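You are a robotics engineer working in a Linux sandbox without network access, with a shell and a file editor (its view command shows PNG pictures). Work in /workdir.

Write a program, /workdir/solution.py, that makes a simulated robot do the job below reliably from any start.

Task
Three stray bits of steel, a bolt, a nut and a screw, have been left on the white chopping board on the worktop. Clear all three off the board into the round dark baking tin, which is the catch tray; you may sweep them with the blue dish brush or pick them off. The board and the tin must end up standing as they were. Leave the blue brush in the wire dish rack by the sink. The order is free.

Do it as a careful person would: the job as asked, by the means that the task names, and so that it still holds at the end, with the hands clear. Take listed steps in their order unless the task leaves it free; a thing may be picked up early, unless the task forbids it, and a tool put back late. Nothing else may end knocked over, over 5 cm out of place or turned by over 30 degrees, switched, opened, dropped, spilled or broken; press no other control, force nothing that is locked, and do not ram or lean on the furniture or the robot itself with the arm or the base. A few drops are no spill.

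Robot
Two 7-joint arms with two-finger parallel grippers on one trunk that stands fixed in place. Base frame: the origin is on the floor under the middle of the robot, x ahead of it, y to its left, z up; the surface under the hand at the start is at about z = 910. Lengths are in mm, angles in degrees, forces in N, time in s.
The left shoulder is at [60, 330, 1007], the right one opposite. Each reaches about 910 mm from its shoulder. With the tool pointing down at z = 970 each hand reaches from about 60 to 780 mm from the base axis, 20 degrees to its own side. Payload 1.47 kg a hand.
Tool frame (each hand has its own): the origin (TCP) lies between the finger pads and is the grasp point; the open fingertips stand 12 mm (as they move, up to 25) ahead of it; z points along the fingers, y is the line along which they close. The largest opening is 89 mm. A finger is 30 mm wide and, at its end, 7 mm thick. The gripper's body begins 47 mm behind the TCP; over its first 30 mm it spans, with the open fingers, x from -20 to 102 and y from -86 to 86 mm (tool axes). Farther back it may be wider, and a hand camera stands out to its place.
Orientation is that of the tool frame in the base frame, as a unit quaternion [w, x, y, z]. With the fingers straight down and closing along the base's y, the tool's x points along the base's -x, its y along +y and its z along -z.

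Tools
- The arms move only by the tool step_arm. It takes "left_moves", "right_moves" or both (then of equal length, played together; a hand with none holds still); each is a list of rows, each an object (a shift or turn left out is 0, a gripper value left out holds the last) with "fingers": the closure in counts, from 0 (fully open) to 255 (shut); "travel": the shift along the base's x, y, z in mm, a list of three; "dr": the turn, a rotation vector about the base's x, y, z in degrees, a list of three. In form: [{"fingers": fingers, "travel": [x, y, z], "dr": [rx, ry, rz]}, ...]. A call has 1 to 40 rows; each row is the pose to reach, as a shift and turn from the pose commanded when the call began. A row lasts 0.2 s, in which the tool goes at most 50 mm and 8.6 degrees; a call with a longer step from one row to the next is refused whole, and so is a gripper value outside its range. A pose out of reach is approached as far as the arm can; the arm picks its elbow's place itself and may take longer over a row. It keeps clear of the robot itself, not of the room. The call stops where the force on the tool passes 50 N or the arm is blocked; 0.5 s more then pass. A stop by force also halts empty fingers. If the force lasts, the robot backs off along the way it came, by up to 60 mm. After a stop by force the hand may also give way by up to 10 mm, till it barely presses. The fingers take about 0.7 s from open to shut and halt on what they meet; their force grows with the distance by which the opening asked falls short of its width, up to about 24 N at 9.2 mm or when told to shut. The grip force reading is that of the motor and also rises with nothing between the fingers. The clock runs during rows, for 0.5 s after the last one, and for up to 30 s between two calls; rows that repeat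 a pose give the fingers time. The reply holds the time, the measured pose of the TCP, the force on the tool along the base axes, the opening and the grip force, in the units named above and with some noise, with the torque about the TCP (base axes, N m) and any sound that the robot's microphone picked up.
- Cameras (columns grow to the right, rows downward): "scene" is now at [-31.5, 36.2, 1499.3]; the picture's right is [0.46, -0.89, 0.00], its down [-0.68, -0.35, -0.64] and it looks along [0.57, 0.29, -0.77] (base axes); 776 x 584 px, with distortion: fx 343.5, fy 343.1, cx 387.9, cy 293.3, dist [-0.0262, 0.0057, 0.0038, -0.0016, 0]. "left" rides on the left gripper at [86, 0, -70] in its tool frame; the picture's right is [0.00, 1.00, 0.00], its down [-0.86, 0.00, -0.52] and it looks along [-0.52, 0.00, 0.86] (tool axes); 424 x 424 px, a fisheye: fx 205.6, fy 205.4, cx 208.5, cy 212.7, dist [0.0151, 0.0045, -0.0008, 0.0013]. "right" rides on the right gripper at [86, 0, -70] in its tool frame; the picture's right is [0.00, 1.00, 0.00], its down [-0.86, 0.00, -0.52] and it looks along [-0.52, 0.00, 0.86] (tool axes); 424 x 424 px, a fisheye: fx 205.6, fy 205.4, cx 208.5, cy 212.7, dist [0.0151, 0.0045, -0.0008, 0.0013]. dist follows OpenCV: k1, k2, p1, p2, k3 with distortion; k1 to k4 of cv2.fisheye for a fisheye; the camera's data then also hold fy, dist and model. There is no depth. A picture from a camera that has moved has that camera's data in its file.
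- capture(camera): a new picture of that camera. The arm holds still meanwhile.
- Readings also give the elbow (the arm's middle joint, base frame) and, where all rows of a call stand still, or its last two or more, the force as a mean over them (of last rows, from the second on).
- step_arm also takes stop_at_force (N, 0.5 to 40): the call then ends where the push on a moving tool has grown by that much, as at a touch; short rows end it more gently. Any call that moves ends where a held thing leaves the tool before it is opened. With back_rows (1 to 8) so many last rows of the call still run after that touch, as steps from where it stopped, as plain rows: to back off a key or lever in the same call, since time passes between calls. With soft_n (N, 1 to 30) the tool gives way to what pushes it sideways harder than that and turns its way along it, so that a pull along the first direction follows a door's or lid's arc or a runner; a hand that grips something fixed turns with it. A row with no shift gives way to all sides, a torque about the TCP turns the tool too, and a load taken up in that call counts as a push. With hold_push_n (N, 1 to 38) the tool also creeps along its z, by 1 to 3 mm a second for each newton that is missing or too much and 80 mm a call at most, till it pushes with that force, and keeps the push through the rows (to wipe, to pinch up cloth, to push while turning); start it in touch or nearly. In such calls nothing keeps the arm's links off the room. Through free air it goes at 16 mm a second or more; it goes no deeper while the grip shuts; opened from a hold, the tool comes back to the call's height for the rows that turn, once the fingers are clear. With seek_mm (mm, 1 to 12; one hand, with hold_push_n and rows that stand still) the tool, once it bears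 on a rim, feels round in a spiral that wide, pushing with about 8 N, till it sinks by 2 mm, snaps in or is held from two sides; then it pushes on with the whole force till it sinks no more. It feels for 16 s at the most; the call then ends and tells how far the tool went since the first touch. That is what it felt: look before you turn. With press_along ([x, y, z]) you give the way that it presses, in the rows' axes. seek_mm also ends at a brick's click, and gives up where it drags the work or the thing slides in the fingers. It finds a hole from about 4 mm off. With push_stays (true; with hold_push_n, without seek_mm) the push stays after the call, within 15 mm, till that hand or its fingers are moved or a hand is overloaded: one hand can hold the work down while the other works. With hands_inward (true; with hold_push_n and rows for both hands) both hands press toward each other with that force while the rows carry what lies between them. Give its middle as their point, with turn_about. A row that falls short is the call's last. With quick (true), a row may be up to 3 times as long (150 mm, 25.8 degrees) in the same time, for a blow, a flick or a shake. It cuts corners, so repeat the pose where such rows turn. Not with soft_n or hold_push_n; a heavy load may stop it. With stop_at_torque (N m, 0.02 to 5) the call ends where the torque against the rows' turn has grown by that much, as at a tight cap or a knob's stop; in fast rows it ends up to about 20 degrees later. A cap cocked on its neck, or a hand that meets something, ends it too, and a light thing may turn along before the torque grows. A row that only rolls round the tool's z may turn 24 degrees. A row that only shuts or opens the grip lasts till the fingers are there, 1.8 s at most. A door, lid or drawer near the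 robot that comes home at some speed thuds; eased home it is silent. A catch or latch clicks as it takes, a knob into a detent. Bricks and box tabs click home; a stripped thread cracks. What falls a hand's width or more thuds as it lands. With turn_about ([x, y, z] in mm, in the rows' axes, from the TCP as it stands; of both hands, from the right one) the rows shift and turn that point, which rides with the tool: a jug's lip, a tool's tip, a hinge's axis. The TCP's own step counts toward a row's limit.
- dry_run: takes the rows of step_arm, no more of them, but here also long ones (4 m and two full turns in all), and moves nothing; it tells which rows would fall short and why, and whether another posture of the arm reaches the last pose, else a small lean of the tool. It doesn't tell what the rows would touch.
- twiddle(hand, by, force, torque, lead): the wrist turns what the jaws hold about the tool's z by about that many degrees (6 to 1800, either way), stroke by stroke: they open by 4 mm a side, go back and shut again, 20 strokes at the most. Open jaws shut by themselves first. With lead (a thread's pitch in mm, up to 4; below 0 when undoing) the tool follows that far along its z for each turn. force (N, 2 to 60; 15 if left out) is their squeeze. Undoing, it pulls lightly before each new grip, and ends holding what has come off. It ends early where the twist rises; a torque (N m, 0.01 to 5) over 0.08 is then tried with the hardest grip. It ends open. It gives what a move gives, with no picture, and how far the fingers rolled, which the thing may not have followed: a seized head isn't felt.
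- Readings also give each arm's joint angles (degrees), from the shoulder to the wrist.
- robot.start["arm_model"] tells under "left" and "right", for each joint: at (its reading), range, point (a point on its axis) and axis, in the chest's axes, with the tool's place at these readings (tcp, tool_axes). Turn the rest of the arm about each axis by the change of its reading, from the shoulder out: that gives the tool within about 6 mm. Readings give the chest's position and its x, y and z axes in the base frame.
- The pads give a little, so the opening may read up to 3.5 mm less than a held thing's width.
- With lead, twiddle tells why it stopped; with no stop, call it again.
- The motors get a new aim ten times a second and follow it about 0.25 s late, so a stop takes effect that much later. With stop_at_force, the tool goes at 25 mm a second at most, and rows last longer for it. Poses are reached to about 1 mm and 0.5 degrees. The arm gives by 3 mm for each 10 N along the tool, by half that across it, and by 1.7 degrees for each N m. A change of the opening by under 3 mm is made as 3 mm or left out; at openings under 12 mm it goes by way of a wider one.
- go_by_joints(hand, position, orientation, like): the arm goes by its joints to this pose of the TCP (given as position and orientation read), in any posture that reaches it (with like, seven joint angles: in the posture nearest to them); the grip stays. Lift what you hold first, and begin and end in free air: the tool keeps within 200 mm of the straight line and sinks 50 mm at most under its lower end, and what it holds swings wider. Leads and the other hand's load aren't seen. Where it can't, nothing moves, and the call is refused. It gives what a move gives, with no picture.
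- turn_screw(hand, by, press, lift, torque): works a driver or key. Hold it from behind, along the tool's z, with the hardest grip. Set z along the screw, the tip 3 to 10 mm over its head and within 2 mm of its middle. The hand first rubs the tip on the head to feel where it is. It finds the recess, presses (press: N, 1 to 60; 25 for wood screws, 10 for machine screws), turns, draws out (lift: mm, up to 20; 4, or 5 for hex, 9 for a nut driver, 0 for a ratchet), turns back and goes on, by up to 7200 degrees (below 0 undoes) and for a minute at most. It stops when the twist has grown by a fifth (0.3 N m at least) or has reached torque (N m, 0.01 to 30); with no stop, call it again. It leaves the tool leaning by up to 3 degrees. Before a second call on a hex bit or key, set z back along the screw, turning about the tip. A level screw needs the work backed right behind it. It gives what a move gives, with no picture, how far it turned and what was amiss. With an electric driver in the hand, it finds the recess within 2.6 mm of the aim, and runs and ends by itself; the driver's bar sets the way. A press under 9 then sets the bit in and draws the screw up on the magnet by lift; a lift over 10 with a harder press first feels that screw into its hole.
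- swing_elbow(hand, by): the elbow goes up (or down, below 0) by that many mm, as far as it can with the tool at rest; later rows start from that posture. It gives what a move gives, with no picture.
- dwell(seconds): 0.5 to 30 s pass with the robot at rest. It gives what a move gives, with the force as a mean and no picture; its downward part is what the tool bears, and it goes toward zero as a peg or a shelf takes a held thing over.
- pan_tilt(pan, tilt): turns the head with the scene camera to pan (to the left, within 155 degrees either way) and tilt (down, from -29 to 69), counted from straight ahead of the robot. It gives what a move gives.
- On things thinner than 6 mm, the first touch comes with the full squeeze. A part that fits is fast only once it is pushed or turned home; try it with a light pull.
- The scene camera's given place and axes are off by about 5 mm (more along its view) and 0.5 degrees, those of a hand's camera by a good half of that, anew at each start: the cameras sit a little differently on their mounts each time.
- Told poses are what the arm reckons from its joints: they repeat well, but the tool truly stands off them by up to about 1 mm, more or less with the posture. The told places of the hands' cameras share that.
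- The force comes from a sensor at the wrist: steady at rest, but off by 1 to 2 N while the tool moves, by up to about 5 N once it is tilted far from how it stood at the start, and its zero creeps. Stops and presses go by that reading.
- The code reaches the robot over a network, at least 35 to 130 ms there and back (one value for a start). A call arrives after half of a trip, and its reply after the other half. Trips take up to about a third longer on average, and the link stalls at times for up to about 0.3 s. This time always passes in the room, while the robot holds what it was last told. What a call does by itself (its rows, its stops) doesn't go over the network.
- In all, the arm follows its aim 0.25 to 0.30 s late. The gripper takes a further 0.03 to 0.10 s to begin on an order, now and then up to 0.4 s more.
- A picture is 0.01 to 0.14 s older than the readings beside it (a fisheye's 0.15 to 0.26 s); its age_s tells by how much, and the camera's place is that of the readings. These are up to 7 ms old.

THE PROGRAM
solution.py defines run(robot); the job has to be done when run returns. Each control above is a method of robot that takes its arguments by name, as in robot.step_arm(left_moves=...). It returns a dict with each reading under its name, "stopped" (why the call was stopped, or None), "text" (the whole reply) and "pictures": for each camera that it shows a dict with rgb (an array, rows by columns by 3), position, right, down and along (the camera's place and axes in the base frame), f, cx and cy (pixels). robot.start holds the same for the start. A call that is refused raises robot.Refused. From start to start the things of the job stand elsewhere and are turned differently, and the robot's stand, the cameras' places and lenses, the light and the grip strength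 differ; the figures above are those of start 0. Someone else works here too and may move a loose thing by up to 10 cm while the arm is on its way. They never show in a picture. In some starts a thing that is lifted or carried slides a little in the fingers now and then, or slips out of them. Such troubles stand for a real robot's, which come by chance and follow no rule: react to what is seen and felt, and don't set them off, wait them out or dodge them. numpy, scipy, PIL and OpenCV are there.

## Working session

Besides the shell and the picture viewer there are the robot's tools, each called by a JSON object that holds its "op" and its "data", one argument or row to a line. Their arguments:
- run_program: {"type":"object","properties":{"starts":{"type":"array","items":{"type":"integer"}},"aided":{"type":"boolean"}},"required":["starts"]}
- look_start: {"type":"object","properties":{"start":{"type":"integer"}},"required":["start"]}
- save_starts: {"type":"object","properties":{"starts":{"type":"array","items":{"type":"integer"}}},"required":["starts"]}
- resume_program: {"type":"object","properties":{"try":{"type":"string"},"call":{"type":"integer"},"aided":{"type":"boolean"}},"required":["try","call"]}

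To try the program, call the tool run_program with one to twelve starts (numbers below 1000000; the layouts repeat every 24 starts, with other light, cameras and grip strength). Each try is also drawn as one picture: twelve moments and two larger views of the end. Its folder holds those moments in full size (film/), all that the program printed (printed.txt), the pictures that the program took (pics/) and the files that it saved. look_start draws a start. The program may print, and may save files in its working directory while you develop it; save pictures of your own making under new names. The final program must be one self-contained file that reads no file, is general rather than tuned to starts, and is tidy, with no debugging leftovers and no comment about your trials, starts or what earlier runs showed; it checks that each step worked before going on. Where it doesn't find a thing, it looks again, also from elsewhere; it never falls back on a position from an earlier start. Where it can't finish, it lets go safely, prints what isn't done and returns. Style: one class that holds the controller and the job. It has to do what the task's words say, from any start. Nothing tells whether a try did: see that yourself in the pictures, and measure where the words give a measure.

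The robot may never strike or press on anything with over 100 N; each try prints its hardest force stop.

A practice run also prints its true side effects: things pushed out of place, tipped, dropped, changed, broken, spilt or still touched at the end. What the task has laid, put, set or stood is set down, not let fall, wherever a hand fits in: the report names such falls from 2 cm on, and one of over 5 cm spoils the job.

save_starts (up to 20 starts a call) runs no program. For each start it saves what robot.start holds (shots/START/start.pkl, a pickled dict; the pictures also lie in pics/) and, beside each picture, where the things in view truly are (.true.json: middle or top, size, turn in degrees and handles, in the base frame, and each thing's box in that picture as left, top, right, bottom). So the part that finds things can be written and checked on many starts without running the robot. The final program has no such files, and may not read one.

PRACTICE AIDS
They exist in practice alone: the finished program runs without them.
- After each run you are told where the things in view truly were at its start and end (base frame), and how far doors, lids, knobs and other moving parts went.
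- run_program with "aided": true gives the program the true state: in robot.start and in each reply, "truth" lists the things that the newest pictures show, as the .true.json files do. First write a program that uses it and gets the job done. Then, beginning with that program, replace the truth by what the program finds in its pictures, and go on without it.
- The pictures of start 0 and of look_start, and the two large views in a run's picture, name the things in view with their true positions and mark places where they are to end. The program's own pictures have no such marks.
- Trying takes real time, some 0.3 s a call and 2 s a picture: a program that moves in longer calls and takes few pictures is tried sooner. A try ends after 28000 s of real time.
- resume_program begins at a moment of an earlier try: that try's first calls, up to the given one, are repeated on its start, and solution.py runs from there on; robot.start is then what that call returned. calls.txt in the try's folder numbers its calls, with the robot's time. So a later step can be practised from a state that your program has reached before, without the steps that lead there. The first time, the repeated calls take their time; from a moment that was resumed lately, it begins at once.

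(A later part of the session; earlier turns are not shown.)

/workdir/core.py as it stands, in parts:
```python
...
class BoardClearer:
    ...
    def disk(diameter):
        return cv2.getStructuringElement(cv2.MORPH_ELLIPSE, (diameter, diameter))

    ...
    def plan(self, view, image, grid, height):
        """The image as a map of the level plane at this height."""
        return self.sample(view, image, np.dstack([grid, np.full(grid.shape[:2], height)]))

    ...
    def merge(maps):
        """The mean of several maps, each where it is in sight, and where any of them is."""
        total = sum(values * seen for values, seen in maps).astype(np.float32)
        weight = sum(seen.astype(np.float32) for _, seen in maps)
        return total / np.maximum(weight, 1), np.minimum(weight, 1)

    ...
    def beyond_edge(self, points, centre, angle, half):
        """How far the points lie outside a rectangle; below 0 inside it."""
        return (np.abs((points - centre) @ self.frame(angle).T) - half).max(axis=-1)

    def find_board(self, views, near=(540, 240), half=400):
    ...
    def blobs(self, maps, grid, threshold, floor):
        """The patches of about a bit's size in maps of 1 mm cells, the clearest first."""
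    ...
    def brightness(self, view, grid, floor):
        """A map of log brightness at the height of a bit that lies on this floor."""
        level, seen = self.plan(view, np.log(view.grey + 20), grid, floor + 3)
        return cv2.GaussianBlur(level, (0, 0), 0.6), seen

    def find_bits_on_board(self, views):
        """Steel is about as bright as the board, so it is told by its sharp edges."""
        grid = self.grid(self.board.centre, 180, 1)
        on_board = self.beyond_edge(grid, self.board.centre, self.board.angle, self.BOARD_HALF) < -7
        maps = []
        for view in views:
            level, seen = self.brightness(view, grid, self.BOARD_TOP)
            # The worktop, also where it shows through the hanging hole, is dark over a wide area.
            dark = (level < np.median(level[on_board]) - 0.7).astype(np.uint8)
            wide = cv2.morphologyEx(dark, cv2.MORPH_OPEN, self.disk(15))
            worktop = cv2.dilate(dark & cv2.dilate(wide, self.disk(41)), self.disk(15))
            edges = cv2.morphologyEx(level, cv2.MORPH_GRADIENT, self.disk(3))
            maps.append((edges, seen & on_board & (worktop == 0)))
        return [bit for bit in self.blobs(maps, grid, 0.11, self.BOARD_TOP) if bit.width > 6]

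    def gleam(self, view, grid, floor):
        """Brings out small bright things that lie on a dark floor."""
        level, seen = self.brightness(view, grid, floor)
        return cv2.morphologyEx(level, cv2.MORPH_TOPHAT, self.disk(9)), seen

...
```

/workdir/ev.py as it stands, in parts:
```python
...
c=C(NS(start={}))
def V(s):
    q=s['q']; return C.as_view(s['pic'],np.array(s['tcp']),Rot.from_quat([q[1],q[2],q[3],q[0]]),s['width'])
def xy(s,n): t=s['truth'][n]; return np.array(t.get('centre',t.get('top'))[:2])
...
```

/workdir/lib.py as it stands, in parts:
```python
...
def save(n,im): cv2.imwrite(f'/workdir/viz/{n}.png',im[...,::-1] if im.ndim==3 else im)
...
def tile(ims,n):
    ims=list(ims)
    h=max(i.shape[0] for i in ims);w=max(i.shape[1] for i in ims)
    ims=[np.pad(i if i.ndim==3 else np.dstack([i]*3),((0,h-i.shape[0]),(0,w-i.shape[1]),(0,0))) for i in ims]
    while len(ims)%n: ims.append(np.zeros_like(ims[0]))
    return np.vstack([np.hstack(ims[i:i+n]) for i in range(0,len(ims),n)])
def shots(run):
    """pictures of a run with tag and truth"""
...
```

{"op": "run_program", "data": {
  "starts": [2,27,28,30,31,33,34,36],
  "aided": true
}}

```text
start 2: the program ran to its end; ended at 372 s after 290 calls; force stops 0; side effects: none; picture: runs/008_start2/film.png
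truly, at the start (base frame, mm): bolt middle [527.0, 270.0, 926.0], turned -90.0 degrees; sandwich tin middle [666.0, -39.0, 933.0], turned 168.0 degrees; steel nut middle [447.0, 270.0, 924.0], turned -90.0 degrees; steel screw middle [487.0, 200.0, 925.0], turned -90.0 degrees; dish brush middle [487.0, 420.0, 930.0], turned 0.0 degrees; dish rack top [590.0, 680.0, 941.0], turned 0.0 degrees; chopping board middle [487.0, 240.0, 915.0], turned 0.0 degrees; dishwasher start button middle [404.0, 45.0, 794.0], slid to -0.0 (shut 0.0, open 3.0)
truly, at the end (base frame, mm): bolt middle [632.0, -62.0, 919.0], turned -122.0 degrees; sandwich tin middle [666.0, -39.0, 933.0], turned 168.0 degrees; steel nut middle [609.0, 189.0, 924.0], turned -51.0 degrees; dish brush middle [573.0, 682.0, 960.0], turned -2.0 degrees; dish rack top [590.0, 680.0, 941.0], turned 0.0 degrees; dish rack middle [581.0, 744.0, 973.0], turned 0.0 degrees; tap lever middle [405.0, 900.0, 992.0], turned to -0.0 degrees (shut 0.0, open 60.0); gas hob front left knob middle [460.0, -490.0, 929.0], turned to 0.0 degrees (shut 0.0, open 160.0); gas hob back left knob middle [460.0, -556.0, 929.0], turned to 0.0 degrees (shut 0.0, open 160.0); front left burner cap middle [565.0, -320.0, 940.0], turned -90.0 degrees; kitchen roll middle [737.0, 436.0, 1043.0], turned -90.0 degrees; front left pan support middle [565.0, -320.0, 938.0], turned -90.0 degrees; gas hob back right knob middle [460.0, -622.0, 929.0], turned to 0.0 degrees (shut 0.0, open 160.0)
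truly, parts that move: dishwasher start button slides from 0 (shut) to 3 (open) mm: -0 at the start, -0 to -0 on the way, -0 at the end; gas hob front left knob turns from 0 (shut) to 160 (open) degrees: 0 at the start, 0 to 0 on the way, 0 at the end; gas hob back left knob turns from 0 (shut) to 160 (open) degrees: 0 at the start, 0 to 0 on the way, 0 at the end; gas hob back right knob turns from 0 (shut) to 160 (open) degrees: 0 at the start, 0 to 0 on the way, 0 at the end; dishwasher programme button slides from 0 (shut) to 3 (open) mm: -0 at the start, -0 to -0 on the way, -0 at the end; oven function knob turns from 0 (shut) to 180 (open) degrees: 0 at the start, 0 to 0 on the way, 0 at the end; tap lever turns from 0 (shut) to 60 (open) degrees: -0 at the start, -0 to -0 on the way, -0 at the end; third second corner socket switch turns from -7 (shut) to 7 (open) degrees: 7 at the start, 7 to 7 on the way, 7 at the end
Not done: not all three bits are in the tin
t=371.4 pics=114 minElbow=1170 in_tin=2 | pick_bit failed t=50.6 | STOP t=67.5 [576.  106.9 995.1] stopped in row 6 (left hand): the held thing left the tool; the commanded pose is now the  | put_back t=70.2 | put_in_tin failed t=70.2 | pick_bit failed t=103.2 | pick_bit failed t=177.8 | pick_bit failed t=213.5 | pick_bit failed t=254.4 | pick_bit failed t=289.6 | put_back t=366.6

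start 27: the program ran to its end; ended at 152 s after 103 calls; force stops 0; side effects: none; picture: runs/008_start27/film.png
truly, at the start (base frame, mm): bolt middle [657.0, 270.0, 926.0], turned -90.0 degrees; sandwich tin middle [534.0, -29.0, 933.0], turned 156.0 degrees; steel nut middle [577.0, 270.0, 924.0], turned -90.0 degrees; steel screw middle [617.0, 200.0, 925.0], turned -90.0 degrees; dish brush middle [656.0, 442.0, 930.0], turned 0.0 degrees; dish rack top [590.0, 680.0, 941.0], turned 0.0 degrees; dishwasher start button middle [404.0, 45.0, 794.0], slid to -0.0 (shut 0.0, open 3.0); dishwasher programme button middle [404.0, 101.0, 794.0], slid to -0.0 (shut 0.0, open 3.0); chopping board middle [617.0, 240.0, 915.0], turned 0.0 degrees; front left burner cap middle [565.0, -320.0, 940.0], turned -90.0 degrees; front left pan support middle [565.0, -320.0, 938.0], turned -90.0 degrees
truly, at the end (base frame, mm): bolt middle [499.0, -44.0, 919.0], turned -127.0 degrees; sandwich tin middle [534.0, -29.0, 933.0], turned 156.0 degrees; steel nut middle [536.0, 13.0, 917.0], turned -119.0 degrees; steel screw middle [550.0, -40.0, 918.0], turned -127.0 degrees; dish brush middle [582.0, 688.0, 960.0], turned 0.0 degrees; dish rack top [590.0, 680.0, 941.0], turned 0.0 degrees; dish rack middle [580.0, 744.0, 973.0], turned 0.0 degrees; tap lever middle [405.0, 900.0, 992.0], turned to -0.0 degrees (shut 0.0, open 60.0); tap spout middle [289.0, 906.0, 1185.0], turned to 0.0 degrees (shut 0.0, open 100.0); gas hob front left knob middle [460.0, -490.0, 929.0], turned to 0.0 degrees (shut 0.0, open 160.0); gas hob back left knob middle [460.0, -556.0, 929.0], turned to 0.0 degrees (shut 0.0, open 160.0); front left burner cap middle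 [565.0, -320.0, 940.0], turned -90.0 degrees; front left pan support middle [565.0, -320.0, 938.0], turned -90.0 degrees; oven function knob middle [395.0, -280.0, 792.0], turned to 0.0 degrees (shut 0.0, open 180.0); oven temperature knob middle [395.0, -455.0, 792.0], turned to 0.0 degrees (shut 0.0, open 260.0); gas hob back right knob middle [460.0, -622.0, 929.0], turned to 0.0 degrees (shut 0.0, open 160.0)
truly, parts that move: dishwasher start button slides from 0 (shut) to 3 (open) mm: -0 at the start, -0 to -0 on the way, -0 at the end; dishwasher programme button slides from 0 (shut) to 3 (open) mm: -0 at the start, -0 to -0 on the way, -0 at the end; gas hob front left knob turns from 0 (shut) to 160 (open) degrees: 0 at the start, 0 to 0 on the way, 0 at the end; gas hob back left knob turns from 0 (shut) to 160 (open) degrees: 0 at the start, 0 to 0 on the way, 0 at the end; oven function knob turns from 0 (shut) to 180 (open) degrees: 0 at the start, 0 to 0 on the way, 0 at the end; oven temperature knob turns from 0 (shut) to 260 (open) degrees: 0 at the start, 0 to 0 on the way, 0 at the end; gas hob back right knob turns from 0 (shut) to 160 (open) degrees: 0 at the start, 0 to 0 on the way, 0 at the end; gas hob front right knob turns from 0 (shut) to 160 (open) degrees: 0 at the start, 0 to 0 on the way, 0 at the end
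t=152.2 pics=27 minElbow=1202 in_tin=3

start 28: the program ran to its end; ended at 173 s after 118 calls; force stops 0; side effects: none; picture: runs/008_start28/film.png
truly, at the start (base frame, mm): bolt middle [485.0, 270.0, 926.0], turned -90.0 degrees; sandwich tin middle [546.0, -39.0, 933.0], turned 65.0 degrees; steel nut middle [405.0, 270.0, 924.0], turned -90.0 degrees; steel screw middle [445.0, 200.0, 925.0], turned -90.0 degrees; dish brush middle [474.0, 446.0, 930.0], turned 161.0 degrees; dish rack top [540.0, 680.0, 941.0], turned 0.0 degrees; chopping board middle [445.0, 240.0, 915.0], turned 0.0 degrees; kitchen roll middle [695.0, 436.0, 1043.0], turned -90.0 degrees; dishwasher start button middle [354.0, 45.0, 794.0], slid to -0.0 (shut 0.0, open 3.0); dishwasher programme button middle [354.0, 101.0, 794.0], slid to -0.0 (shut 0.0, open 3.0); dish rack middle [531.0, 744.0, 973.0], turned 0.0 degrees
truly, at the end (base frame, mm): bolt middle [508.0, -52.0, 919.0], turned -127.0 degrees; sandwich tin middle [546.0, -39.0, 933.0], turned 65.0 degrees; steel nut middle [559.0, -50.0, 917.0], turned -116.0 degrees; steel screw middle [547.0, -1.0, 918.0], turned -127.0 degrees; dish brush middle [551.0, 687.0, 961.0], turned -180.0 degrees; dish rack top [540.0, 680.0, 941.0], turned 0.0 degrees; dish rack middle [531.0, 744.0, 973.0], turned 0.0 degrees; tap lever middle [355.0, 900.0, 992.0], turned to -0.0 degrees (shut 0.0, open 60.0); gas hob front left knob middle [410.0, -490.0, 929.0], turned to 0.0 degrees (shut 0.0, open 160.0); front left burner cap middle [515.0, -320.0, 940.0], turned -90.0 degrees; front left pan support middle [515.0, -320.0, 938.0], turned -90.0 degrees; gas hob back left knob middle [410.0, -556.0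, 929.0], turned to 0.0 degrees (shut 0.0, open 160.0); kitchen roll middle [695.0, 436.0, 1043.0], turned -90.0 degrees; gas hob back right knob middle [410.0, -622.0, 929.0], turned to 0.0 degrees (shut 0.0, open 160.0); oven function knob middle [345.0, -280.0, 792.0], turned to 0.0 degrees (shut 0.0, open 180.0); kitchen roll holder middle [710.0, 425.0, 1084.0], turned -90.0 degrees
truly, parts that move: dishwasher start button slides from 0 (shut) to 3 (open) mm: -0 at the start, -0 to -0 on the way, -0 at the end; dishwasher programme button slides from 0 (shut) to 3 (open) mm: -0 at the start, -0 to -0 on the way, -0 at the end; gas hob front left knob turns from 0 (shut) to 160 (open) degrees: 0 at the start, 0 to 0 on the way, 0 at the end; gas hob back left knob turns from 0 (shut) to 160 (open) degrees: 0 at the start, 0 to 0 on the way, 0 at the end; gas hob back right knob turns from 0 (shut) to 160 (open) degrees: 0 at the start, 0 to 0 on the way, 0 at the end; oven function knob turns from 0 (shut) to 180 (open) degrees: 0 at the start, 0 to 0 on the way, 0 at the end; oven temperature knob turns from 0 (shut) to 260 (open) degrees: 0 at the start, 0 to 0 on the way, 0 at the end; dishwasher power button slides from 0 (shut) to 3 (open) mm: -0 at the start, -0 to -0 on the way, -0 at the end
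t=172.6 pics=31 minElbow=1205 in_tin=3 | STOP t=31.2 [484.5 270.7 995.4] stopped in row 3 (left hand): the held thing left the tool; the commanded pose is now the  | put_back t=33.5 | put_in_tin failed t=33.5

start 30: the program ran to its end; ended at 154 s after 103 calls; force stops 0; side effects: none; picture: runs/008_start30/film.png
truly, at the start (base frame, mm): bolt middle [493.0, 270.0, 926.0], turned -90.0 degrees; sandwich tin middle [596.0, 3.0, 933.0], turned -13.0 degrees; steel nut middle [413.0, 270.0, 924.0], turned -90.0 degrees; steel screw middle [453.0, 200.0, 925.0], turned -90.0 degrees; dish brush middle [430.0, 450.0, 930.0], turned -157.0 degrees; dish rack top [540.0, 680.0, 941.0], turned 0.0 degrees; chopping board middle [453.0, 240.0, 915.0], turned 0.0 degrees; dishwasher start button middle [354.0, 45.0, 794.0], slid to -0.0 (shut 0.0, open 3.0); dishwasher programme button middle [354.0, 101.0, 794.0], slid to -0.0 (shut 0.0, open 3.0); dish rack middle [530.0, 744.0, 973.0], turned 0.0 degrees; kitchen roll middle [703.0, 436.0, 1043.0], turned -90.0 degrees; tap spout middle [239.0, 906.0, 1185.0], turned to 0.0 degrees (shut 0.0, open 100.0); dishwasher power button middle [354.0, 356.0, 794.0], slid to -0.0 (shut 0.0, open 3.0); kitchen roll holder middle [718.0, 425.0, 1084.0], turned -90.0 degrees; tap lever middle [355.0, 900.0, 992.0], turned to -0.0 degrees (shut 0.0, open 60.0); front left burner cap middle [515.0, -320.0, 940.0], turned -90.0 degrees
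truly, at the end (base frame, mm): bolt middle [565.0, -14.0, 919.0], turned -122.0 degrees; sandwich tin middle [596.0, 3.0, 933.0], turned -14.0 degrees; steel nut middle [595.0, 41.0, 917.0], turned -111.0 degrees; steel screw middle [615.0, -11.0, 918.0], turned -121.0 degrees; dish brush middle [545.0, 692.0, 961.0], turned -180.0 degrees; dish rack top [540.0, 680.0, 941.0], turned 0.0 degrees; dish rack middle [530.0, 744.0, 973.0], turned 0.0 degrees; tap lever middle [355.0, 900.0, 992.0], turned to -0.0 degrees (shut 0.0, open 60.0); gas hob front left knob middle [410.0, -490.0, 929.0], turned to 0.0 degrees (shut 0.0, open 160.0); front left burner cap middle [515.0, -320.0, 940.0], turned -90.0 degrees; front left pan support middle [515.0, -320.0, 938.0], turned -90.0 degrees; gas hob back left knob middle [410.0, -556.0, 929.0], turned to 0.0 degrees (shut 0.0, open 160.0); oven function knob middle [345.0, -280.0, 792.0], turned to 0.0 degrees (shut 0.0, open 180.0); oven temperature knob middle [345.0, -455.0, 792.0], turned to 0.0 degrees (shut 0.0, open 260.0); kitchen roll middle [703.0, 436.0, 1043.0], turned -90.0 degrees; gas hob front right knob middle [410.0, -688.0, 929.0], turned to 0.0 degrees (shut 0.0, open 160.0)
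truly, parts that move: dishwasher start button slides from 0 (shut) to 3 (open) mm: -0 at the start, -0 to -0 on the way, -0 at the end; dishwasher programme button slides from 0 (shut) to 3 (open) mm: -0 at the start, -0 to -0 on the way, -0 at the end; tap spout turns from 0 (shut) to 100 (open) degrees: 0 at the start, 0 to 0 on the way, 0 at the end; dishwasher power button slides from 0 (shut) to 3 (open) mm: -0 at the start, -0 to -0 on the way, -0 at the end; tap lever turns from 0 (shut) to 60 (open) degrees: -0 at the start, -0 to -0 on the way, -0 at the end; gas hob front left knob turns from 0 (shut) to 160 (open) degrees: 0 at the start, 0 to 0 on the way, 0 at the end; gas hob back left knob turns from 0 (shut) to 160 (open) degrees: 0 at the start, 0 to 0 on the way, 0 at the end; oven function knob turns from 0 (shut) to 180 (open) degrees: 0 at the start, 0 to 0 on the way, 0 at the end
t=154.1 pics=27 minElbow=1188 in_tin=3

start 31: the program ran to its end; ended at 530 s after 341 calls; force stops 0; side effects: none; picture: runs/008_start31/film.png
truly, at the start (base frame, mm): bolt middle [600.0, 260.0, 926.0], turned -90.0 degrees; sandwich tin middle [514.0, 0.0, 933.0], turned -178.0 degrees; steel nut middle [520.0, 260.0, 924.0], turned -90.0 degrees; dish brush middle [497.0, 463.0, 930.0], turned 53.0 degrees; dish rack top [590.0, 730.0, 941.0], turned 0.0 degrees; dishwasher start button middle [404.0, 95.0, 794.0], slid to -0.0 (shut 0.0, open 3.0); dishwasher programme button middle [404.0, 151.0, 794.0], slid to -0.0 (shut 0.0, open 3.0); chopping board middle [560.0, 230.0, 915.0], turned 0.0 degrees; dish rack middle [581.0, 794.0, 973.0], turned 0.0 degrees; front left burner cap middle [565.0, -270.0, 940.0], turned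 -90.0 degrees; kitchen roll middle [810.0, 426.0, 1043.0], turned -90.0 degrees; front left pan support middle [565.0, -270.0, 938.0], turned -90.0 degrees; oven function knob middle [395.0, -230.0, 792.0], turned to 0.0 degrees (shut 0.0, open 180.0)
truly, at the end (base frame, mm): bolt middle [495.0, 53.0, 919.0], turned -126.0 degrees; sandwich tin middle [514.0, 0.0, 933.0], turned -178.0 degrees; steel nut middle [479.0, -15.0, 917.0], turned -116.0 degrees; steel screw middle [530.0, -12.0, 918.0], turned -126.0 degrees; dish brush middle [514.0, 452.0, 930.0], turned 61.0 degrees; chopping board middle [562.0, 227.0, 915.0], turned 1.0 degrees; gas hob front left knob middle [460.0, -440.0, 929.0], turned to 0.0 degrees (shut 0.0, open 160.0); kitchen roll middle [810.0, 426.0, 1043.0], turned -90.0 degrees; kitchen roll holder middle [825.0, 415.0, 1084.0], turned -90.0 degrees; gas hob back left knob middle [460.0, -506.0, 929.0], turned to 0.0 degrees (shut 0.0, open 160.0); dish rack middle [581.0, 794.0, 973.0], turned 0.0 degrees; gas hob back right knob middle [460.0, -572.0, 929.0], turned to 0.0 degrees (shut 0.0, open 160.0); front left burner cap middle [565.0, -270.0, 940.0], turned -90.0 degrees; front left pan support middle [565.0, -270.0, 938.0], turned -90.0 degrees; dishwasher programme button middle [404.0, 151.0, 794.0], slid to -0.0 (shut 0.0, open 3.0); oven temperature knob middle [395.0, -405.0, 792.0], turned to 0.0 degrees (shut 0.0, open 260.0)
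truly, parts that move: dishwasher start button slides from 0 (shut) to 3 (open) mm: -0 at the start, -0 to -0 on the way, -0 at the end; dishwasher programme button slides from 0 (shut) to 3 (open) mm: -0 at the start, -0 to -0 on the way, -0 at the end; oven function knob turns from 0 (shut) to 180 (open) degrees: 0 at the start, 0 to 0 on the way, 0 at the end; gas hob front left knob turns from 0 (shut) to 160 (open) degrees: 0 at the start, 0 to 0 on the way, 0 at the end; gas hob back left knob turns from 0 (shut) to 160 (open) degrees: 0 at the start, 0 to 0 on the way, 0 at the end; gas hob back right knob turns from 0 (shut) to 160 (open) degrees: 0 at the start, 0 to 0 on the way, 0 at the end; oven temperature knob turns from 0 (shut) to 260 (open) degrees: 0 at the start, 0 to 0 on the way, 0 at the end; gas hob front right knob turns from 0 (shut) to 160 (open) degrees: 0 at the start, 0 to 0 on the way, 0 at the end
Not done: the brush is not in the rack
t=530.0 pics=63 minElbow=1142 in_tin=3 | pick_bit failed t=23.6 | put_back t=166.8 | put_back t=216.2 | put_back t=268.9 | put_back t=320.1 | put_back t=372.2 | put_back t=423.4 | put_back t=477.4 | put_back t=530.0

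start 33: the program ran to its end; ended at 157 s after 105 calls; force stops 0; side effects: none; picture: runs/008_start33/film.png
truly, at the start (base frame, mm): bolt middle [598.0, 320.0, 926.0], turned -90.0 degrees; sandwich tin middle [497.0, -20.0, 933.0], turned -177.0 degrees; steel nut middle [518.0, 320.0, 924.0], turned -90.0 degrees; dish brush middle [469.0, 499.0, 930.0], turned -17.0 degrees; dish rack top [540.0, 730.0, 941.0], turned 0.0 degrees; chopping board middle [558.0, 290.0, 915.0], turned 0.0 degrees; dishwasher start button middle [354.0, 95.0, 794.0], slid to -0.0 (shut 0.0, open 3.0); dishwasher programme button middle [354.0, 151.0, 794.0], slid to -0.0 (shut 0.0, open 3.0); dishwasher power button middle [354.0, 406.0, 794.0], slid to -0.0 (shut 0.0, open 3.0); front left burner cap middle [515.0, -270.0, 940.0], turned -90.0 degrees; front left pan support middle [515.0, -270.0, 938.0], turned -90.0 degrees
truly, at the end (base frame, mm): bolt middle [461.0, -29.0, 919.0], turned -129.0 degrees; sandwich tin middle [497.0, -20.0, 933.0], turned -177.0 degrees; steel nut middle [499.0, 19.0, 917.0], turned -111.0 degrees; steel screw middle [516.0, -35.0, 918.0], turned -129.0 degrees; dish brush middle [529.0, 744.0, 960.0], turned 0.0 degrees; dish rack top [540.0, 730.0, 941.0], turned 0.0 degrees; dish rack middle [531.0, 794.0, 973.0], turned 0.0 degrees; gas hob front left knob middle [410.0, -440.0, 929.0], turned to 0.0 degrees (shut 0.0, open 160.0); gas hob back left knob middle [410.0, -506.0, 929.0], turned to 0.0 degrees (shut 0.0, open 160.0); tap lever middle [355.0, 950.0, 992.0], turned to -0.0 degrees (shut 0.0, open 60.0); front left burner cap middle [515.0, -270.0, 940.0], turned -90.0 degrees; front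 left pan support middle [515.0, -270.0, 938.0], turned -90.0 degrees; tap spout middle [239.0, 955.0, 1185.0], turned to 0.0 degrees (shut 0.0, open 100.0); gas hob back right knob middle [410.0, -572.0, 929.0], turned to 0.0 degrees (shut 0.0, open 160.0); oven temperature knob middle [345.0, -405.0, 792.0], turned to 0.0 degrees (shut 0.0, open 260.0); oven function knob middle [345.0, -230.0, 792.0], turned to 0.0 degrees (shut 0.0, open 180.0)
truly, parts that move: dishwasher start button slides from 0 (shut) to 3 (open) mm: -0 at the start, -0 to -0 on the way, -0 at the end; dishwasher programme button slides from 0 (shut) to 3 (open) mm: -0 at the start, -0 to -0 on the way, -0 at the end; dishwasher power button slides from 0 (shut) to 3 (open) mm: -0 at the start, -0 to -0 on the way, -0 at the end; gas hob front left knob turns from 0 (shut) to 160 (open) degrees: 0 at the start, 0 to 0 on the way, 0 at the end; gas hob back left knob turns from 0 (shut) to 160 (open) degrees: 0 at the start, 0 to 0 on the way, 0 at the end; gas hob back right knob turns from 0 (shut) to 160 (open) degrees: 0 at the start, 0 to 0 on the way, 0 at the end; oven temperature knob turns from 0 (shut) to 260 (open) degrees: 0 at the start, 0 to 0 on the way, 0 at the end; oven function knob turns from 0 (shut) to 180 (open) degrees: 0 at the start, 0 to 0 on the way, 0 at the end
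t=156.8 pics=28 minElbow=1205 in_tin=3

start 34: the program ran to its end; ended at 165 s after 114 calls; force stops 0; side effects: none; picture: runs/008_start34/film.png
truly, at the start (base frame, mm): bolt middle [507.0, 270.0, 926.0], turned -90.0 degrees; sandwich tin middle [470.0, -10.0, 933.0], turned 43.0 degrees; steel nut middle [427.0, 270.0, 924.0], turned -90.0 degrees; dish brush middle [497.0, 441.0, 930.0], turned -27.0 degrees; dish rack top [540.0, 680.0, 941.0], turned 0.0 degrees; chopping board middle [467.0, 240.0, 915.0], turned 0.0 degrees
truly, at the end (base frame, mm): bolt middle [434.0, -22.0, 919.0], turned -129.0 degrees; sandwich tin middle [470.0, -10.0, 933.0], turned 43.0 degrees; steel nut middle [467.0, 31.0, 917.0], turned -108.0 degrees; steel screw middle [487.0, -27.0, 918.0], turned -130.0 degrees; dish brush middle [516.0, 704.0, 960.0], turned 3.0 degrees; dish rack top [540.0, 680.0, 941.0], turned 0.0 degrees; dish rack middle [531.0, 744.0, 973.0], turned 0.0 degrees; tap lever middle [355.0, 900.0, 992.0], turned to -0.0 degrees (shut 0.0, open 60.0); tap spout middle [239.0, 905.0, 1185.0], turned to 0.0 degrees (shut 0.0, open 100.0); gas hob front left knob middle [410.0, -490.0, 929.0], turned to 0.0 degrees (shut 0.0, open 160.0); front left burner cap middle [515.0, -320.0, 940.0], turned -90.0 degrees; front left pan support middle [515.0, -320.0, 938.0], turned -90.0 degrees; gas hob back left knob middle [410.0, -556.0, 929.0], turned to 0.0 degrees (shut 0.0, open 160.0); kitchen roll middle [717.0, 436.0, 1043.0], turned -90.0 degrees; gas hob back right knob middle [410.0, -622.0, 929.0], turned to 0.0 degrees (shut 0.0, open 160.0); oven function knob middle [345.0, -280.0, 792.0], turned to 0.0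 degrees (shut 0.0, open 180.0)
truly, parts that move: gas hob front left knob turns from 0 (shut) to 160 (open) degrees: 0 at the start, 0 to 0 on the way, 0 at the end; gas hob back left knob turns from 0 (shut) to 160 (open) degrees: 0 at the start, 0 to 0 on the way, 0 at the end; gas hob back right knob turns from 0 (shut) to 160 (open) degrees: 0 at the start, 0 to 0 on the way, 0 at the end; oven function knob turns from 0 (shut) to 180 (open) degrees: 0 at the start, 0 to 0 on the way, 0 at the end; oven temperature knob turns from 0 (shut) to 260 (open) degrees: 0 at the start, 0 to 0 on the way, 0 at the end; gas hob front right knob turns from 0 (shut) to 160 (open) degrees: 0 at the start, 0 to 0 on the way, 0 at the end; tap lever turns from 0 (shut) to 60 (open) degrees: -0 at the start, -0 to -0 on the way, -0 at the end; third second corner socket switch turns from -7 (shut) to 7 (open) degrees: 7 at the start, 7 to 7 on the way, 7 at the end
t=164.8 pics=30 minElbow=1232 in_tin=3 | pick_bit failed t=58.0 | STOP t=156.1 [ 541.2  688.2 1058.2] stopped in row 2 (left hand): the held thing left the tool; the commanded pose is now the  | put_back t=159.9

start 36: the program ran to its end; ended at 146 s after 103 calls; force stops 0; side effects: none; picture: runs/008_start36/film.png
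truly, at the start (base frame, mm): bolt middle [550.0, 224.0, 926.0], turned -90.0 degrees; sandwich tin middle [617.0, -48.0, 933.0], turned -168.0 degrees; steel nut middle [470.0, 224.0, 924.0], turned -90.0 degrees; steel screw middle [510.0, 154.0, 925.0], turned -90.0 degrees; dish brush middle [543.0, 394.0, 930.0], turned -148.0 degrees; dish rack top [540.0, 680.0, 941.0], turned 0.0 degrees; chopping board middle [510.0, 194.0, 915.0], turned 0.0 degrees; dishwasher start button middle [354.0, 45.0, 794.0], slid to -0.0 (shut 0.0, open 3.0); dishwasher programme button middle [354.0, 101.0, 794.0], slid to -0.0 (shut 0.0, open 3.0); dishwasher power button middle [354.0, 356.0, 794.0], slid to -0.0 (shut 0.0, open 3.0); front left burner cap middle [515.0, -320.0, 940.0], turned -90.0 degrees; front left pan support middle [515.0, -320.0, 938.0], turned -90.0 degrees
truly, at the end (base frame, mm): bolt middle [579.0, -57.0, 919.0], turned -124.0 degrees; sandwich tin middle [617.0, -48.0, 933.0], turned -168.0 degrees; steel nut middle [630.0, -59.0, 917.0], turned -105.0 degrees; steel screw middle [618.0, -12.0, 918.0], turned -124.0 degrees; dish brush middle [553.0, 688.0, 961.0], turned -179.0 degrees; dish rack top [540.0, 680.0, 941.0], turned 0.0 degrees; dish rack middle [531.0, 744.0, 973.0], turned 0.0 degrees; tap lever middle [355.0, 900.0, 992.0], turned to -0.0 degrees (shut 0.0, open 60.0); tap spout middle [239.0, 905.0, 1185.0], turned to 0.0 degrees (shut 0.0, open 100.0); gas hob front left knob middle [410.0, -490.0, 929.0], turned to 0.0 degrees (shut 0.0, open 160.0); front left burner cap middle [515.0, -320.0, 940.0], turned -90.0 degrees; front left pan support middle [515.0, -320.0, 938.0], turned -90.0 degrees; gas hob back left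 knob middle [410.0, -556.0, 929.0], turned to 0.0 degrees (shut 0.0, open 160.0); oven function knob middle [345.0, -280.0, 792.0], turned to 0.0 degrees (shut 0.0, open 180.0); oven temperature knob middle [345.0, -455.0, 792.0], turned to 0.0 degrees (shut 0.0, open 260.0); gas hob front right knob middle [410.0, -688.0, 929.0], turned to 0.0 degrees (shut 0.0, open 160.0)
truly, parts that move: dishwasher start button slides from 0 (shut) to 3 (open) mm: -0 at the start, -0 to -0 on the way, -0 at the end; dishwasher programme button slides from 0 (shut) to 3 (open) mm: -0 at the start, -0 to -0 on the way, -0 at the end; dishwasher power button slides from 0 (shut) to 3 (open) mm: -0 at the start, -0 to -0 on the way, -0 at the end; gas hob front left knob turns from 0 (shut) to 160 (open) degrees: 0 at the start, 0 to 0 on the way, 0 at the end; gas hob back left knob turns from 0 (shut) to 160 (open) degrees: 0 at the start, 0 to 0 on the way, 0 at the end; gas hob back right knob turns from 0 (shut) to 160 (open) degrees: 0 at the start, 0 to 0 on the way, 0 at the end; oven function knob turns from 0 (shut) to 180 (open) degrees: 0 at the start, 0 to 0 on the way, 0 at the end; oven temperature knob turns from 0 (shut) to 260 (open) degrees: 0 at the start, 0 to 0 on the way, 0 at the end
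t=145.7 pics=27 minElbow=1177 in_tin=3
```

```bash
cd /workdir && grep -n -E "MOVED|NOTE|lower ->|grip ->|bits_on_(board|worktop) ->" runs/008_start2/log.txt | grep -v "find_bits_on_w" | sed -E 's/ flo=[0-9.]+//g; s/ ang=[-0-9.]+//g' | cut -c1-210 | sed -n 8,45p; echo; grep -n -A24 -m1 "pick_brush -> True" runs/008_start31/log.txt | cut -c1-220; grep -n -B3 -A14 "STOP t=156" runs/008_start34/log.txt | cut -c1-200
```

```text
42:   MOVED bolt [632.0, -62.0, 976.0] [632.0, -62.0, 919.0] -122.0 0
48:   MOVED steel screw [487.0, 200.0, 925.0] [570.0, 210.0, 925.0] -90.0 0
53:find_bits_on_board -> [{cen=[534.  210.5] len=30.0 wid=12.6 sco=71.0}, {cen=[445.5 272. ] len=19.8 wid=16.5 sco=70.7}] (0.1s)
54:bits_on_board -> [{cen=[534.  210.5] len=30.0 wid=12.6 sco=71.0}, {cen=[445.5 272. ] len=19.8 wid=16.5 sco=70.7}] (1.2s)
57:find_bits_on_board -> [{cen=[565.8 213.2] len=33.8 wid=11.2 sco=66.6}] (0.0s)
59:NOTE pick_bit failed t=50.6
65:find_bits_on_board -> [{cen=[446.  271.5] len=18.6 wid=18.8 sco=79.0}, {cen=[562.3 208.6] len=26.9 wid=14.1 sco=29.9}] (0.1s)
66:bits_on_board -> [{cen=[446.  271.5] len=18.6 wid=18.8 sco=79.0}, {cen=[562.3 208.6] len=26.9 wid=14.1 sco=29.9}] (1.2s)
69:find_bits_on_board -> [{cen=[444.9 272.7] len=21.8 wid=17.9 sco=71.6}, {cen=[556.9 210.5] len=17.0 wid=15.2 sco=31.3}] (0.0s)
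73:lower -> 944.8 (0.0s)
75:grip -> True (0.0s)
79:NOTE STOP t=67.5 [576.  106.9 995.1] stopped in row 6 (left hand): the held thing left the tool; the commanded pose is now the 
83:NOTE put_back t=70.2
85:NOTE put_in_tin failed t=70.2
87:   MOVED steel nut [447.0, 270.0, 924.0] [609.0, 189.0, 924.0] -51.0 0
97:find_bits_on_board -> [{cen=[562.3 208.6] len=28.6 wid=16.2 sco=33.3}] (0.1s)
98:bits_on_board -> [{cen=[562.3 208.6] len=28.6 wid=16.2 sco=33.3}] (1.2s)
124:bits_on_worktop -> [{cen=[550.9  77.5] len=14.4 wid=3.6 sco=19.7}, {cen=[384.3 377.2] len=56.8 wid=6.8 sco=89.1}, {cen=[573.4 404.4] len=33.0 wid=8.1 sco=49.2}, {cen=[348.1 421.2] len=12.7 wid=5.1 sco=29.9}
129:NOTE pick_bit failed t=103.2
135:find_bits_on_board -> [{cen=[563.9 207.9] len=29.4 wid=15.0 sco=29.3}] (0.1s)
136:bits_on_board -> [{cen=[563.9 207.9] len=29.4 wid=15.0 sco=29.3}] (1.1s)
162:bits_on_worktop -> [{cen=[389.5  20.5] len=19.6 wid=4.1 sco=30.5}, {cen=[573.8 405. ] len=33.5 wid=9.1 sco=43.8}, {cen=[385.7 357. ] len=17.0 wid=5.7 sco=43.3}, {cen=[348.6 421.2] len=14.6 wid=5.0 sco=39.1}
165:find_bits_on_board -> [{cen=[560.6 212.8] len=23.4 wid=13.3 sco=57.3}] (0.0s)
169:lower -> 944.9 (0.0s)
171:grip -> True (0.0s)
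175:   MOVED steel screw [570.0, 210.0, 925.0] [667.0, -3.0, 975.0] -122.0 6
180:lower -> 939.4 (0.0s)
185:   MOVED steel screw [667.0, -3.0, 975.0] [667.0, -4.0, 918.0] -121.0 0
195:find_bits_on_board -> [] (0.1s)
196:bits_on_board -> [] (1.0s)
222:bits_on_worktop -> [{cen=[551.3  77.6] len=14.3 wid=3.6 sco=18.6}, {cen=[505.  -8.] len=11.2 wid=3.7 sco=17.7}, {cen=[384.  376.9] len=56.0 wid=6.3 sco=88.8}, {cen=[573.6 404.9] len=34.1 wid=9.5 sco=52.3}, 
227:NOTE pick_bit failed t=177.8
233:find_bits_on_board -> [] (0.1s)
234:bits_on_board -> [] (1.0s)
260:bits_on_worktop -> [{cen=[504.9  -8.3] len=10.6 wid=3.8 sco=16.9}, {cen=[574.  405.8] len=33.5 wid=8.9 sco=57.3}, {cen=[385.9 356.4] len=16.1 wid=5.3 sco=39.6}, {cen=[348.2 420.9] len=11.0 wid=5.1 sco=25.7}
266:lower -> 968.6 (0.0s)
270:NOTE pick_bit failed t=213.5
272:   MOVED dish brush [487.0, 420.0, 930.0] [487.0, 426.0, 929.0] -2.0 4

166:pick_brush -> True (0.0s)
167-  142.3 l n1 [499.2, 461.0, 1002.1] F [0.3, -0.3, -0.6] w 20.5 28.3 J [-115   16  105  114  -16   71   50] Ez 1292  
168-  144.5 l n7 [511.8, 461.5, 1105.3] F [0.0, -0.2, -0.3] w 20.5 27.5 J [-99  26 102  94 -25  91   3] Ez 1276  
169-  146.8 l n8 [593.4, 733.3, 1105.1] F [0.1, -0.4, -0.7] w 20.5 28.1 J [-63  47  66  46 -48  94 -21] Ez 1190  
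170-  148.7 l n2 [590.6, 734.9, 1078.3] F [0.1, -0.2, -0.4] w 20.5 28.4 J [-46  57  55  18 -48 106 -29] Ez 1142  ['left hand out of reach, approached as far as the arm can: row 2 (row 2: the arm is stretched; short by 20
171-  150.5 l n1 [591.8, 733.1, 1104.5] F [0.1, -0.4, -0.6] w 20.5 27.7 J [-63  45  62  48 -43  92 -22] Ez 1195  
172-  152.4 l n5 [419.7, 732.9, 1149.7] F [0.4, -0.3, -0.6] w 20.5 27.7 J [-92  30  70  64 -29 103 -31] Ez 1251  
173-  155.3 l n7 [419.1, 461.9, 1151.1] F [0.2, -0.4, -0.6] w 20.5 28.6 J [-102  -39   52  101   30  103    3] Ez 1256  
174-  157.6 l n4 [421.0, 460.0, 993.8] F [0.0, -0.2, -0.7] w 20.5 28.1 J [-99 -47  61 127  40  82  -1] Ez 1227  
175-  159.4 l n2 [499.3, 460.2, 992.0] F [0.0, 0.0, -0.7] w 20.5 27.5 J [-113  -41   77  113   40   81    6] Ez 1237  
176-  163.0 l n5 [499.5, 460.7, 940.1] F [0.1, 0.0, -0.4] w 20.5 27.8 J [-114  -42   82  119   43   74    4] Ez 1231  
177-  164.5 l n25 [500.0, 460.6, 936.4] F [0.0, -0.1, 0.5] w 20.5 28.2 J [-114  -42   83  119   44   73    4] Ez 1231 stopped in row 5 (left hand): the force on the tool changed by as much as was asked; the commanded pos
178-lower -> 936.4 (0.0s)
179-  165.6 l n1 [500.0, 460.6, 936.4] F [0.2, 0.0, 0.2] w 32.6 0.0 J [-114  -42   83  119   44   73    4] Ez 1231  
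180-  166.8 l n3 [498.9, 460.3, 995.4] F [0.2, 0.0, 0.1] w 32.6 0.0 J [-112  -39   77  113   39   80    7] Ez 1242  
181-put_back -> None (0.0s)
182-NOTE put_back t=166.8
183-lay_in_rack -> None (0.0s)
184-  168.3 l n4 [420.7, 460.7, 1004.9] F [0.0, 0.0, 0.0] w 88.3 0.1 J [-98 -45  59 126  38  83   0] Ez 1232  
185-  169.8 l n4 [420.2, 460.0, 1150.9] F [0.5, -0.3, 0.3] w 88.3 0.0 J [-102  -38   52  101   30  102    4] Ez 1257  
186-  171.8 l n7 [469.1, 609.9, 1149.0] F [0.1, -0.4, 0.2] w 88.3 0.0 J [-129  -29   69   94   36   87   31] Ez 1272  
187-  pic 28 look/survey/put_brush_away
188-  173.4 l n4 [470.3, 710.2, 1149.5] F [0.2, -0.3, -0.1] w 88.3 0.0 J [-165  -27   97   78   36   88   27] Ez 1265  
189-  pic 29 look/survey/put_brush_away
190-find_rack -> {cen=[592. 792.] ang=0 sco=0.29} (0.7s)
174-  152.0 l n4 [460.7, 436.9, 1105.1] F [-0.3, 0.0, -1.0] w 19.2 28.2 J [-10 -12  -4 107  -1  85 -15] Ez 1305  
175-  154.8 l n7 [541.3, 688.0, 1105.7] F [-0.6, 0.4, -1.0] w 19.2 27.6 J [-28  30 -16  53   8  97 -41] Ez 1234  
176-  156.1 l n2 [541.2, 688.2, 1058.2] F [-0.4, 0.2, -0.5] w 0.0 22.8 J [-26  27 -16  66   7  88 -42] Ez 1244 stopped in row 2 (left hand): the held thing left the tool; the commanded pose is now the
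177:NOTE STOP t=156.1 [ 541.2  688.2 1058.2] stopped in row 2 (left hand): the held thing left the tool; the commanded pose is now the 
178-  157.9 l n2 [540.7, 689.1, 1104.0] F [-0.4, 0.1, -0.1] w 0.0 22.1 J [-28  31 -16  52   8  97 -41] Ez 1232  
179-  159.0 l n1 [541.3, 688.2, 1104.2] F [-0.2, 0.1, -0.3] w 12.8 0.1 J [-28  31 -16  53   8  97 -41] Ez 1232  
180-  159.9 l n1 [541.3, 688.2, 1104.1] F [-0.4, 0.0, -0.3] w 12.8 0.1 J [-28  31 -16  53   8  97 -41] Ez 1232  
181-put_back -> None (0.0s)
182-NOTE put_back t=159.9
183-lay_in_rack -> None (0.0s)
184-  163.1 l n13 [469.4, 609.9, 1149.6] F [-0.2, -0.2, 0.0] w 88.8 0.1 J [-15  -5 -20  96   2  77  55] Ez 1303  
185-   MOVED dish brush [497.0, 441.0, 930.0] [516.0, 704.0, 960.0] 3.0 4
186-  pic 28 look/survey/put_brush_away
187-  164.8 l n4 [469.5, 710.8, 1150.1] F [-0.4, -0.3, -0.5] w 88.8 0.0 J [-22   9 -27  80  10  80  42] Ez 1289  
188-  pic 29 look/survey/put_brush_away
189-find_rack -> {cen=[542. 746.] ang=-1 sco=0.26} (0.7s)
190-find_brush -> {cen=[511.1 703.9] hei=964.5 ang=-176.9 slo=0.00 mis=16.8} (0.0s)
191-lies_in_rack -> True (0.0s)
```

```bash
cd /workdir && python - <<'E'
s=open('core.py').read()
a=s.index('    def find_bits_on_board'); b=s.index('    def gleam')
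s=s[:a]+'''    def wide_and_dark(self, level, on_board):
        """The patches that are far darker than the board and too wide for a bit."""
        dark = (level < np.median(level[on_board]) - 0.7).astype(np.uint8)
        wide = cv2.morphologyEx(dark, cv2.MORPH_OPEN, self.disk(13))
        return ndimage.binary_propagation(wide, mask=dark)

    def find_bits_on_board(self, views):
        """Steel is about as bright as the board, so it is told by its sharp edges."""
        grid = self.grid(self.board.centre, 180, 1)
        on_board = self.beyond_edge(grid, self.board.centre, self.board.angle, self.BOARD_HALF) < -3
        maps = []
        for view in views:
            level, seen = self.brightness(view, grid, self.BOARD_TOP)
            # The worktop, also through the hanging hole, is left out by its outline at both heights.
            under = self.brightness(view, grid, self.WORKTOP - 3)[0]
            worktop = self.wide_and_dark(level, on_board) | self.wide_and_dark(under, on_board)
            seen &= on_board & (cv2.dilate(worktop.astype(np.uint8), self.disk(7)) == 0)
            maps.append((cv2.morphologyEx(level, cv2.MORPH_GRADIENT, self.disk(3)), seen))
        self.dbg = maps
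        return [bit for bit in self.blobs(maps, grid, 0.11, self.BOARD_TOP) if bit.width > 6]

'''+s[b:]
open('core.py','w').write(s)
E
cat > dbg1.py <<'E'
from ev import *
ims=[]
for r,k in (('008_start2',3),('008_start27',0),('008_start28',0),('008_start31',0)):
  sh=shots('runs/'+r); idx=[i for i,s in enumerate(sh) if 'bits_on_board' in s['tag']][2*k:2*k+2]
  vs=[V(sh[i]) for i in idx]; c.board=c.find_board(vs,xy(sh[idx[0]],'chopping board'),300)
  print(r,c.board.centre-xy(sh[idx[0]],'chopping board'),[(b.centre,round(b.length),round(b.width),round(b.score)) for b in c.find_bits_on_board(vs)])
  g=c.grid(c.board.centre,180,1); cut=lambda a:cv2.resize(np.clip(a,0,255).astype(np.uint8)[::-1,::-1][20:-20,60:-60],None,fx=1.15,fy=1.15)
  for v,(e,seen) in zip(vs,c.dbg):
    rgb,_=c.plan(v,v.rgb,g,924.); rgb[...,0]+=~seen*50; ims.append(cut(rgb))
  ims.append(cut(c.merge(c.dbg)[0]*600))
save('d1',tile(ims,6))
E
python dbg1.py; grep -E "^  [0-9.]+ l " runs/008_start31/log.txt | sed -E 's/ F .* J/ J/' | cut -c1-90 | sed -n '1,8p;18,26p;70,84p'
```

```text
008_start2 [-3.  3.] [(array([566.2, 212.1]), 34, 17, 78), (array([605.8, 189.2]), 21, 20, 60)]
008_start27 [0. 3.] [(array([655.2, 273.5]), 34, 19, 129), (array([614.5, 204.4]), 33, 14, 83), (array([579.2, 273. ]), 18, 20, 82)]
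008_start28 [-3.  0.] [(array([482.5, 270.8]), 34, 18, 120), (array([443.5, 202.1]), 33, 12, 75), (array([408.1, 269.6]), 16, 17, 68), (array([311.6, 283. ]), 46, 9, 39)]
008_start31 [-3.  0.] [(array([595.8, 259.6]), 34, 17, 120), (array([519.7, 258.4]), 17, 16, 103), (array([555.5, 190.3]), 33, 11, 71)]
  7.3 l n13 [419.7, 329.6, 1149.9] J [-48 -38  30 118  22  85  69] Ez 1265  
  8.9 l n4 [420.2, 190.2, 1149.6] J [-43 -41  42 113  27  87  79] Ez 1254  
  10.5 l n4 [420.2, 50.3, 1150.6] J [-45 -35  61  99  27  86  82] Ez 1263  
  13.4 l n4 [420.3, 50.2, 1149.9] J [-58 -25  75  88  24  98  86] Ez 1279  
  15.9 l n9 [419.7, 224.9, 1149.7] J [-32 -24  36 104  14  95   2] Ez 1292  
  17.4 l n4 [419.7, 225.5, 1005.1] J [-32 -27  41 130  18  72   0] Ez 1286  
  19.0 l n4 [545.6, 224.7, 1004.7] J [-36   6  51 106  -5  71  16] Ez 1294  
  20.8 l n4 [439.6, 224.7, 1005.4] J [-36 -24  44 127  17  71   1] Ez 1290  
  40.4 l n7 [477.9, -15.5, 995.2] J [-10  22  60  96 -20  74  18] Ez 1268  
  43.2 l n5 [477.7, -15.0, 945.2] J [-10  24  58 102 -23  66  19] Ez 1262  
  45.2 l n10 [477.5, -14.9, 939.6] J [ -9  25  57 102 -23  66  19] Ez 1262 stopped in row 
  46.3 l n1 [477.5, -14.9, 939.5] J [ -9  25  57 102 -23  66  19] Ez 1262  
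  47.5 l n3 [478.0, -15.1, 995.9] J [-10  22  58  96 -20  73  17] Ez 1269  
  49.0 l n4 [456.3, 37.7, 1004.0] J [-24   7  63 107  -6  70   4] Ez 1295  
  51.8 l n6 [541.8, 229.1, 1005.2] J [-34   5  48 107  -4  70  15] Ez 1296  
  54.2 l n4 [436.7, 232.1, 1005.1] J [-35 -24  43 127  17  72   0] Ez 1290  
  57.5 l n6 [568.9, 223.8, 994.9] J [-41  15  59 102 -14  71  69] Ez 1282  
  144.5 l n7 [511.8, 461.5, 1105.3] J [-99  26 102  94 -25  91   3] Ez 1276  
  146.8 l n8 [593.4, 733.3, 1105.1] J [-63  47  66  46 -48  94 -21] Ez 1190  
  148.7 l n2 [590.6, 734.9, 1078.3] J [-46  57  55  18 -48 106 -29] Ez 1142  ['left hand o
  150.5 l n1 [591.8, 733.1, 1104.5] J [-63  45  62  48 -43  92 -22] Ez 1195  
  152.4 l n5 [419.7, 732.9, 1149.7] J [-92  30  70  64 -29 103 -31] Ez 1251  
  155.3 l n7 [419.1, 461.9, 1151.1] J [-102  -39   52  101   30  103    3] Ez 1256  
  157.6 l n4 [421.0, 460.0, 993.8] J [-99 -47  61 127  40  82  -1] Ez 1227  
  159.4 l n2 [499.3, 460.2, 992.0] J [-113  -41   77  113   40   81    6] Ez 1237  
  163.0 l n5 [499.5, 460.7, 940.1] J [-114  -42   82  119   43   74    4] Ez 1231  
  164.5 l n25 [500.0, 460.6, 936.4] J [-114  -42   83  119   44   73    4] Ez 1231 stopped
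  165.6 l n1 [500.0, 460.6, 936.4] J [-114  -42   83  119   44   73    4] Ez 1231  
  166.8 l n3 [498.9, 460.3, 995.4] J [-112  -39   77  113   39   80    7] Ez 1242  
  168.3 l n4 [420.7, 460.7, 1004.9] J [-98 -45  59 126  38  83   0] Ez 1232  
  169.8 l n4 [420.2, 460.0, 1150.9] J [-102  -38   52  101   30  102    4] Ez 1257  
  171.8 l n7 [469.1, 609.9, 1149.0] J [-129  -29   69   94   36   87   31] Ez 1272  
```

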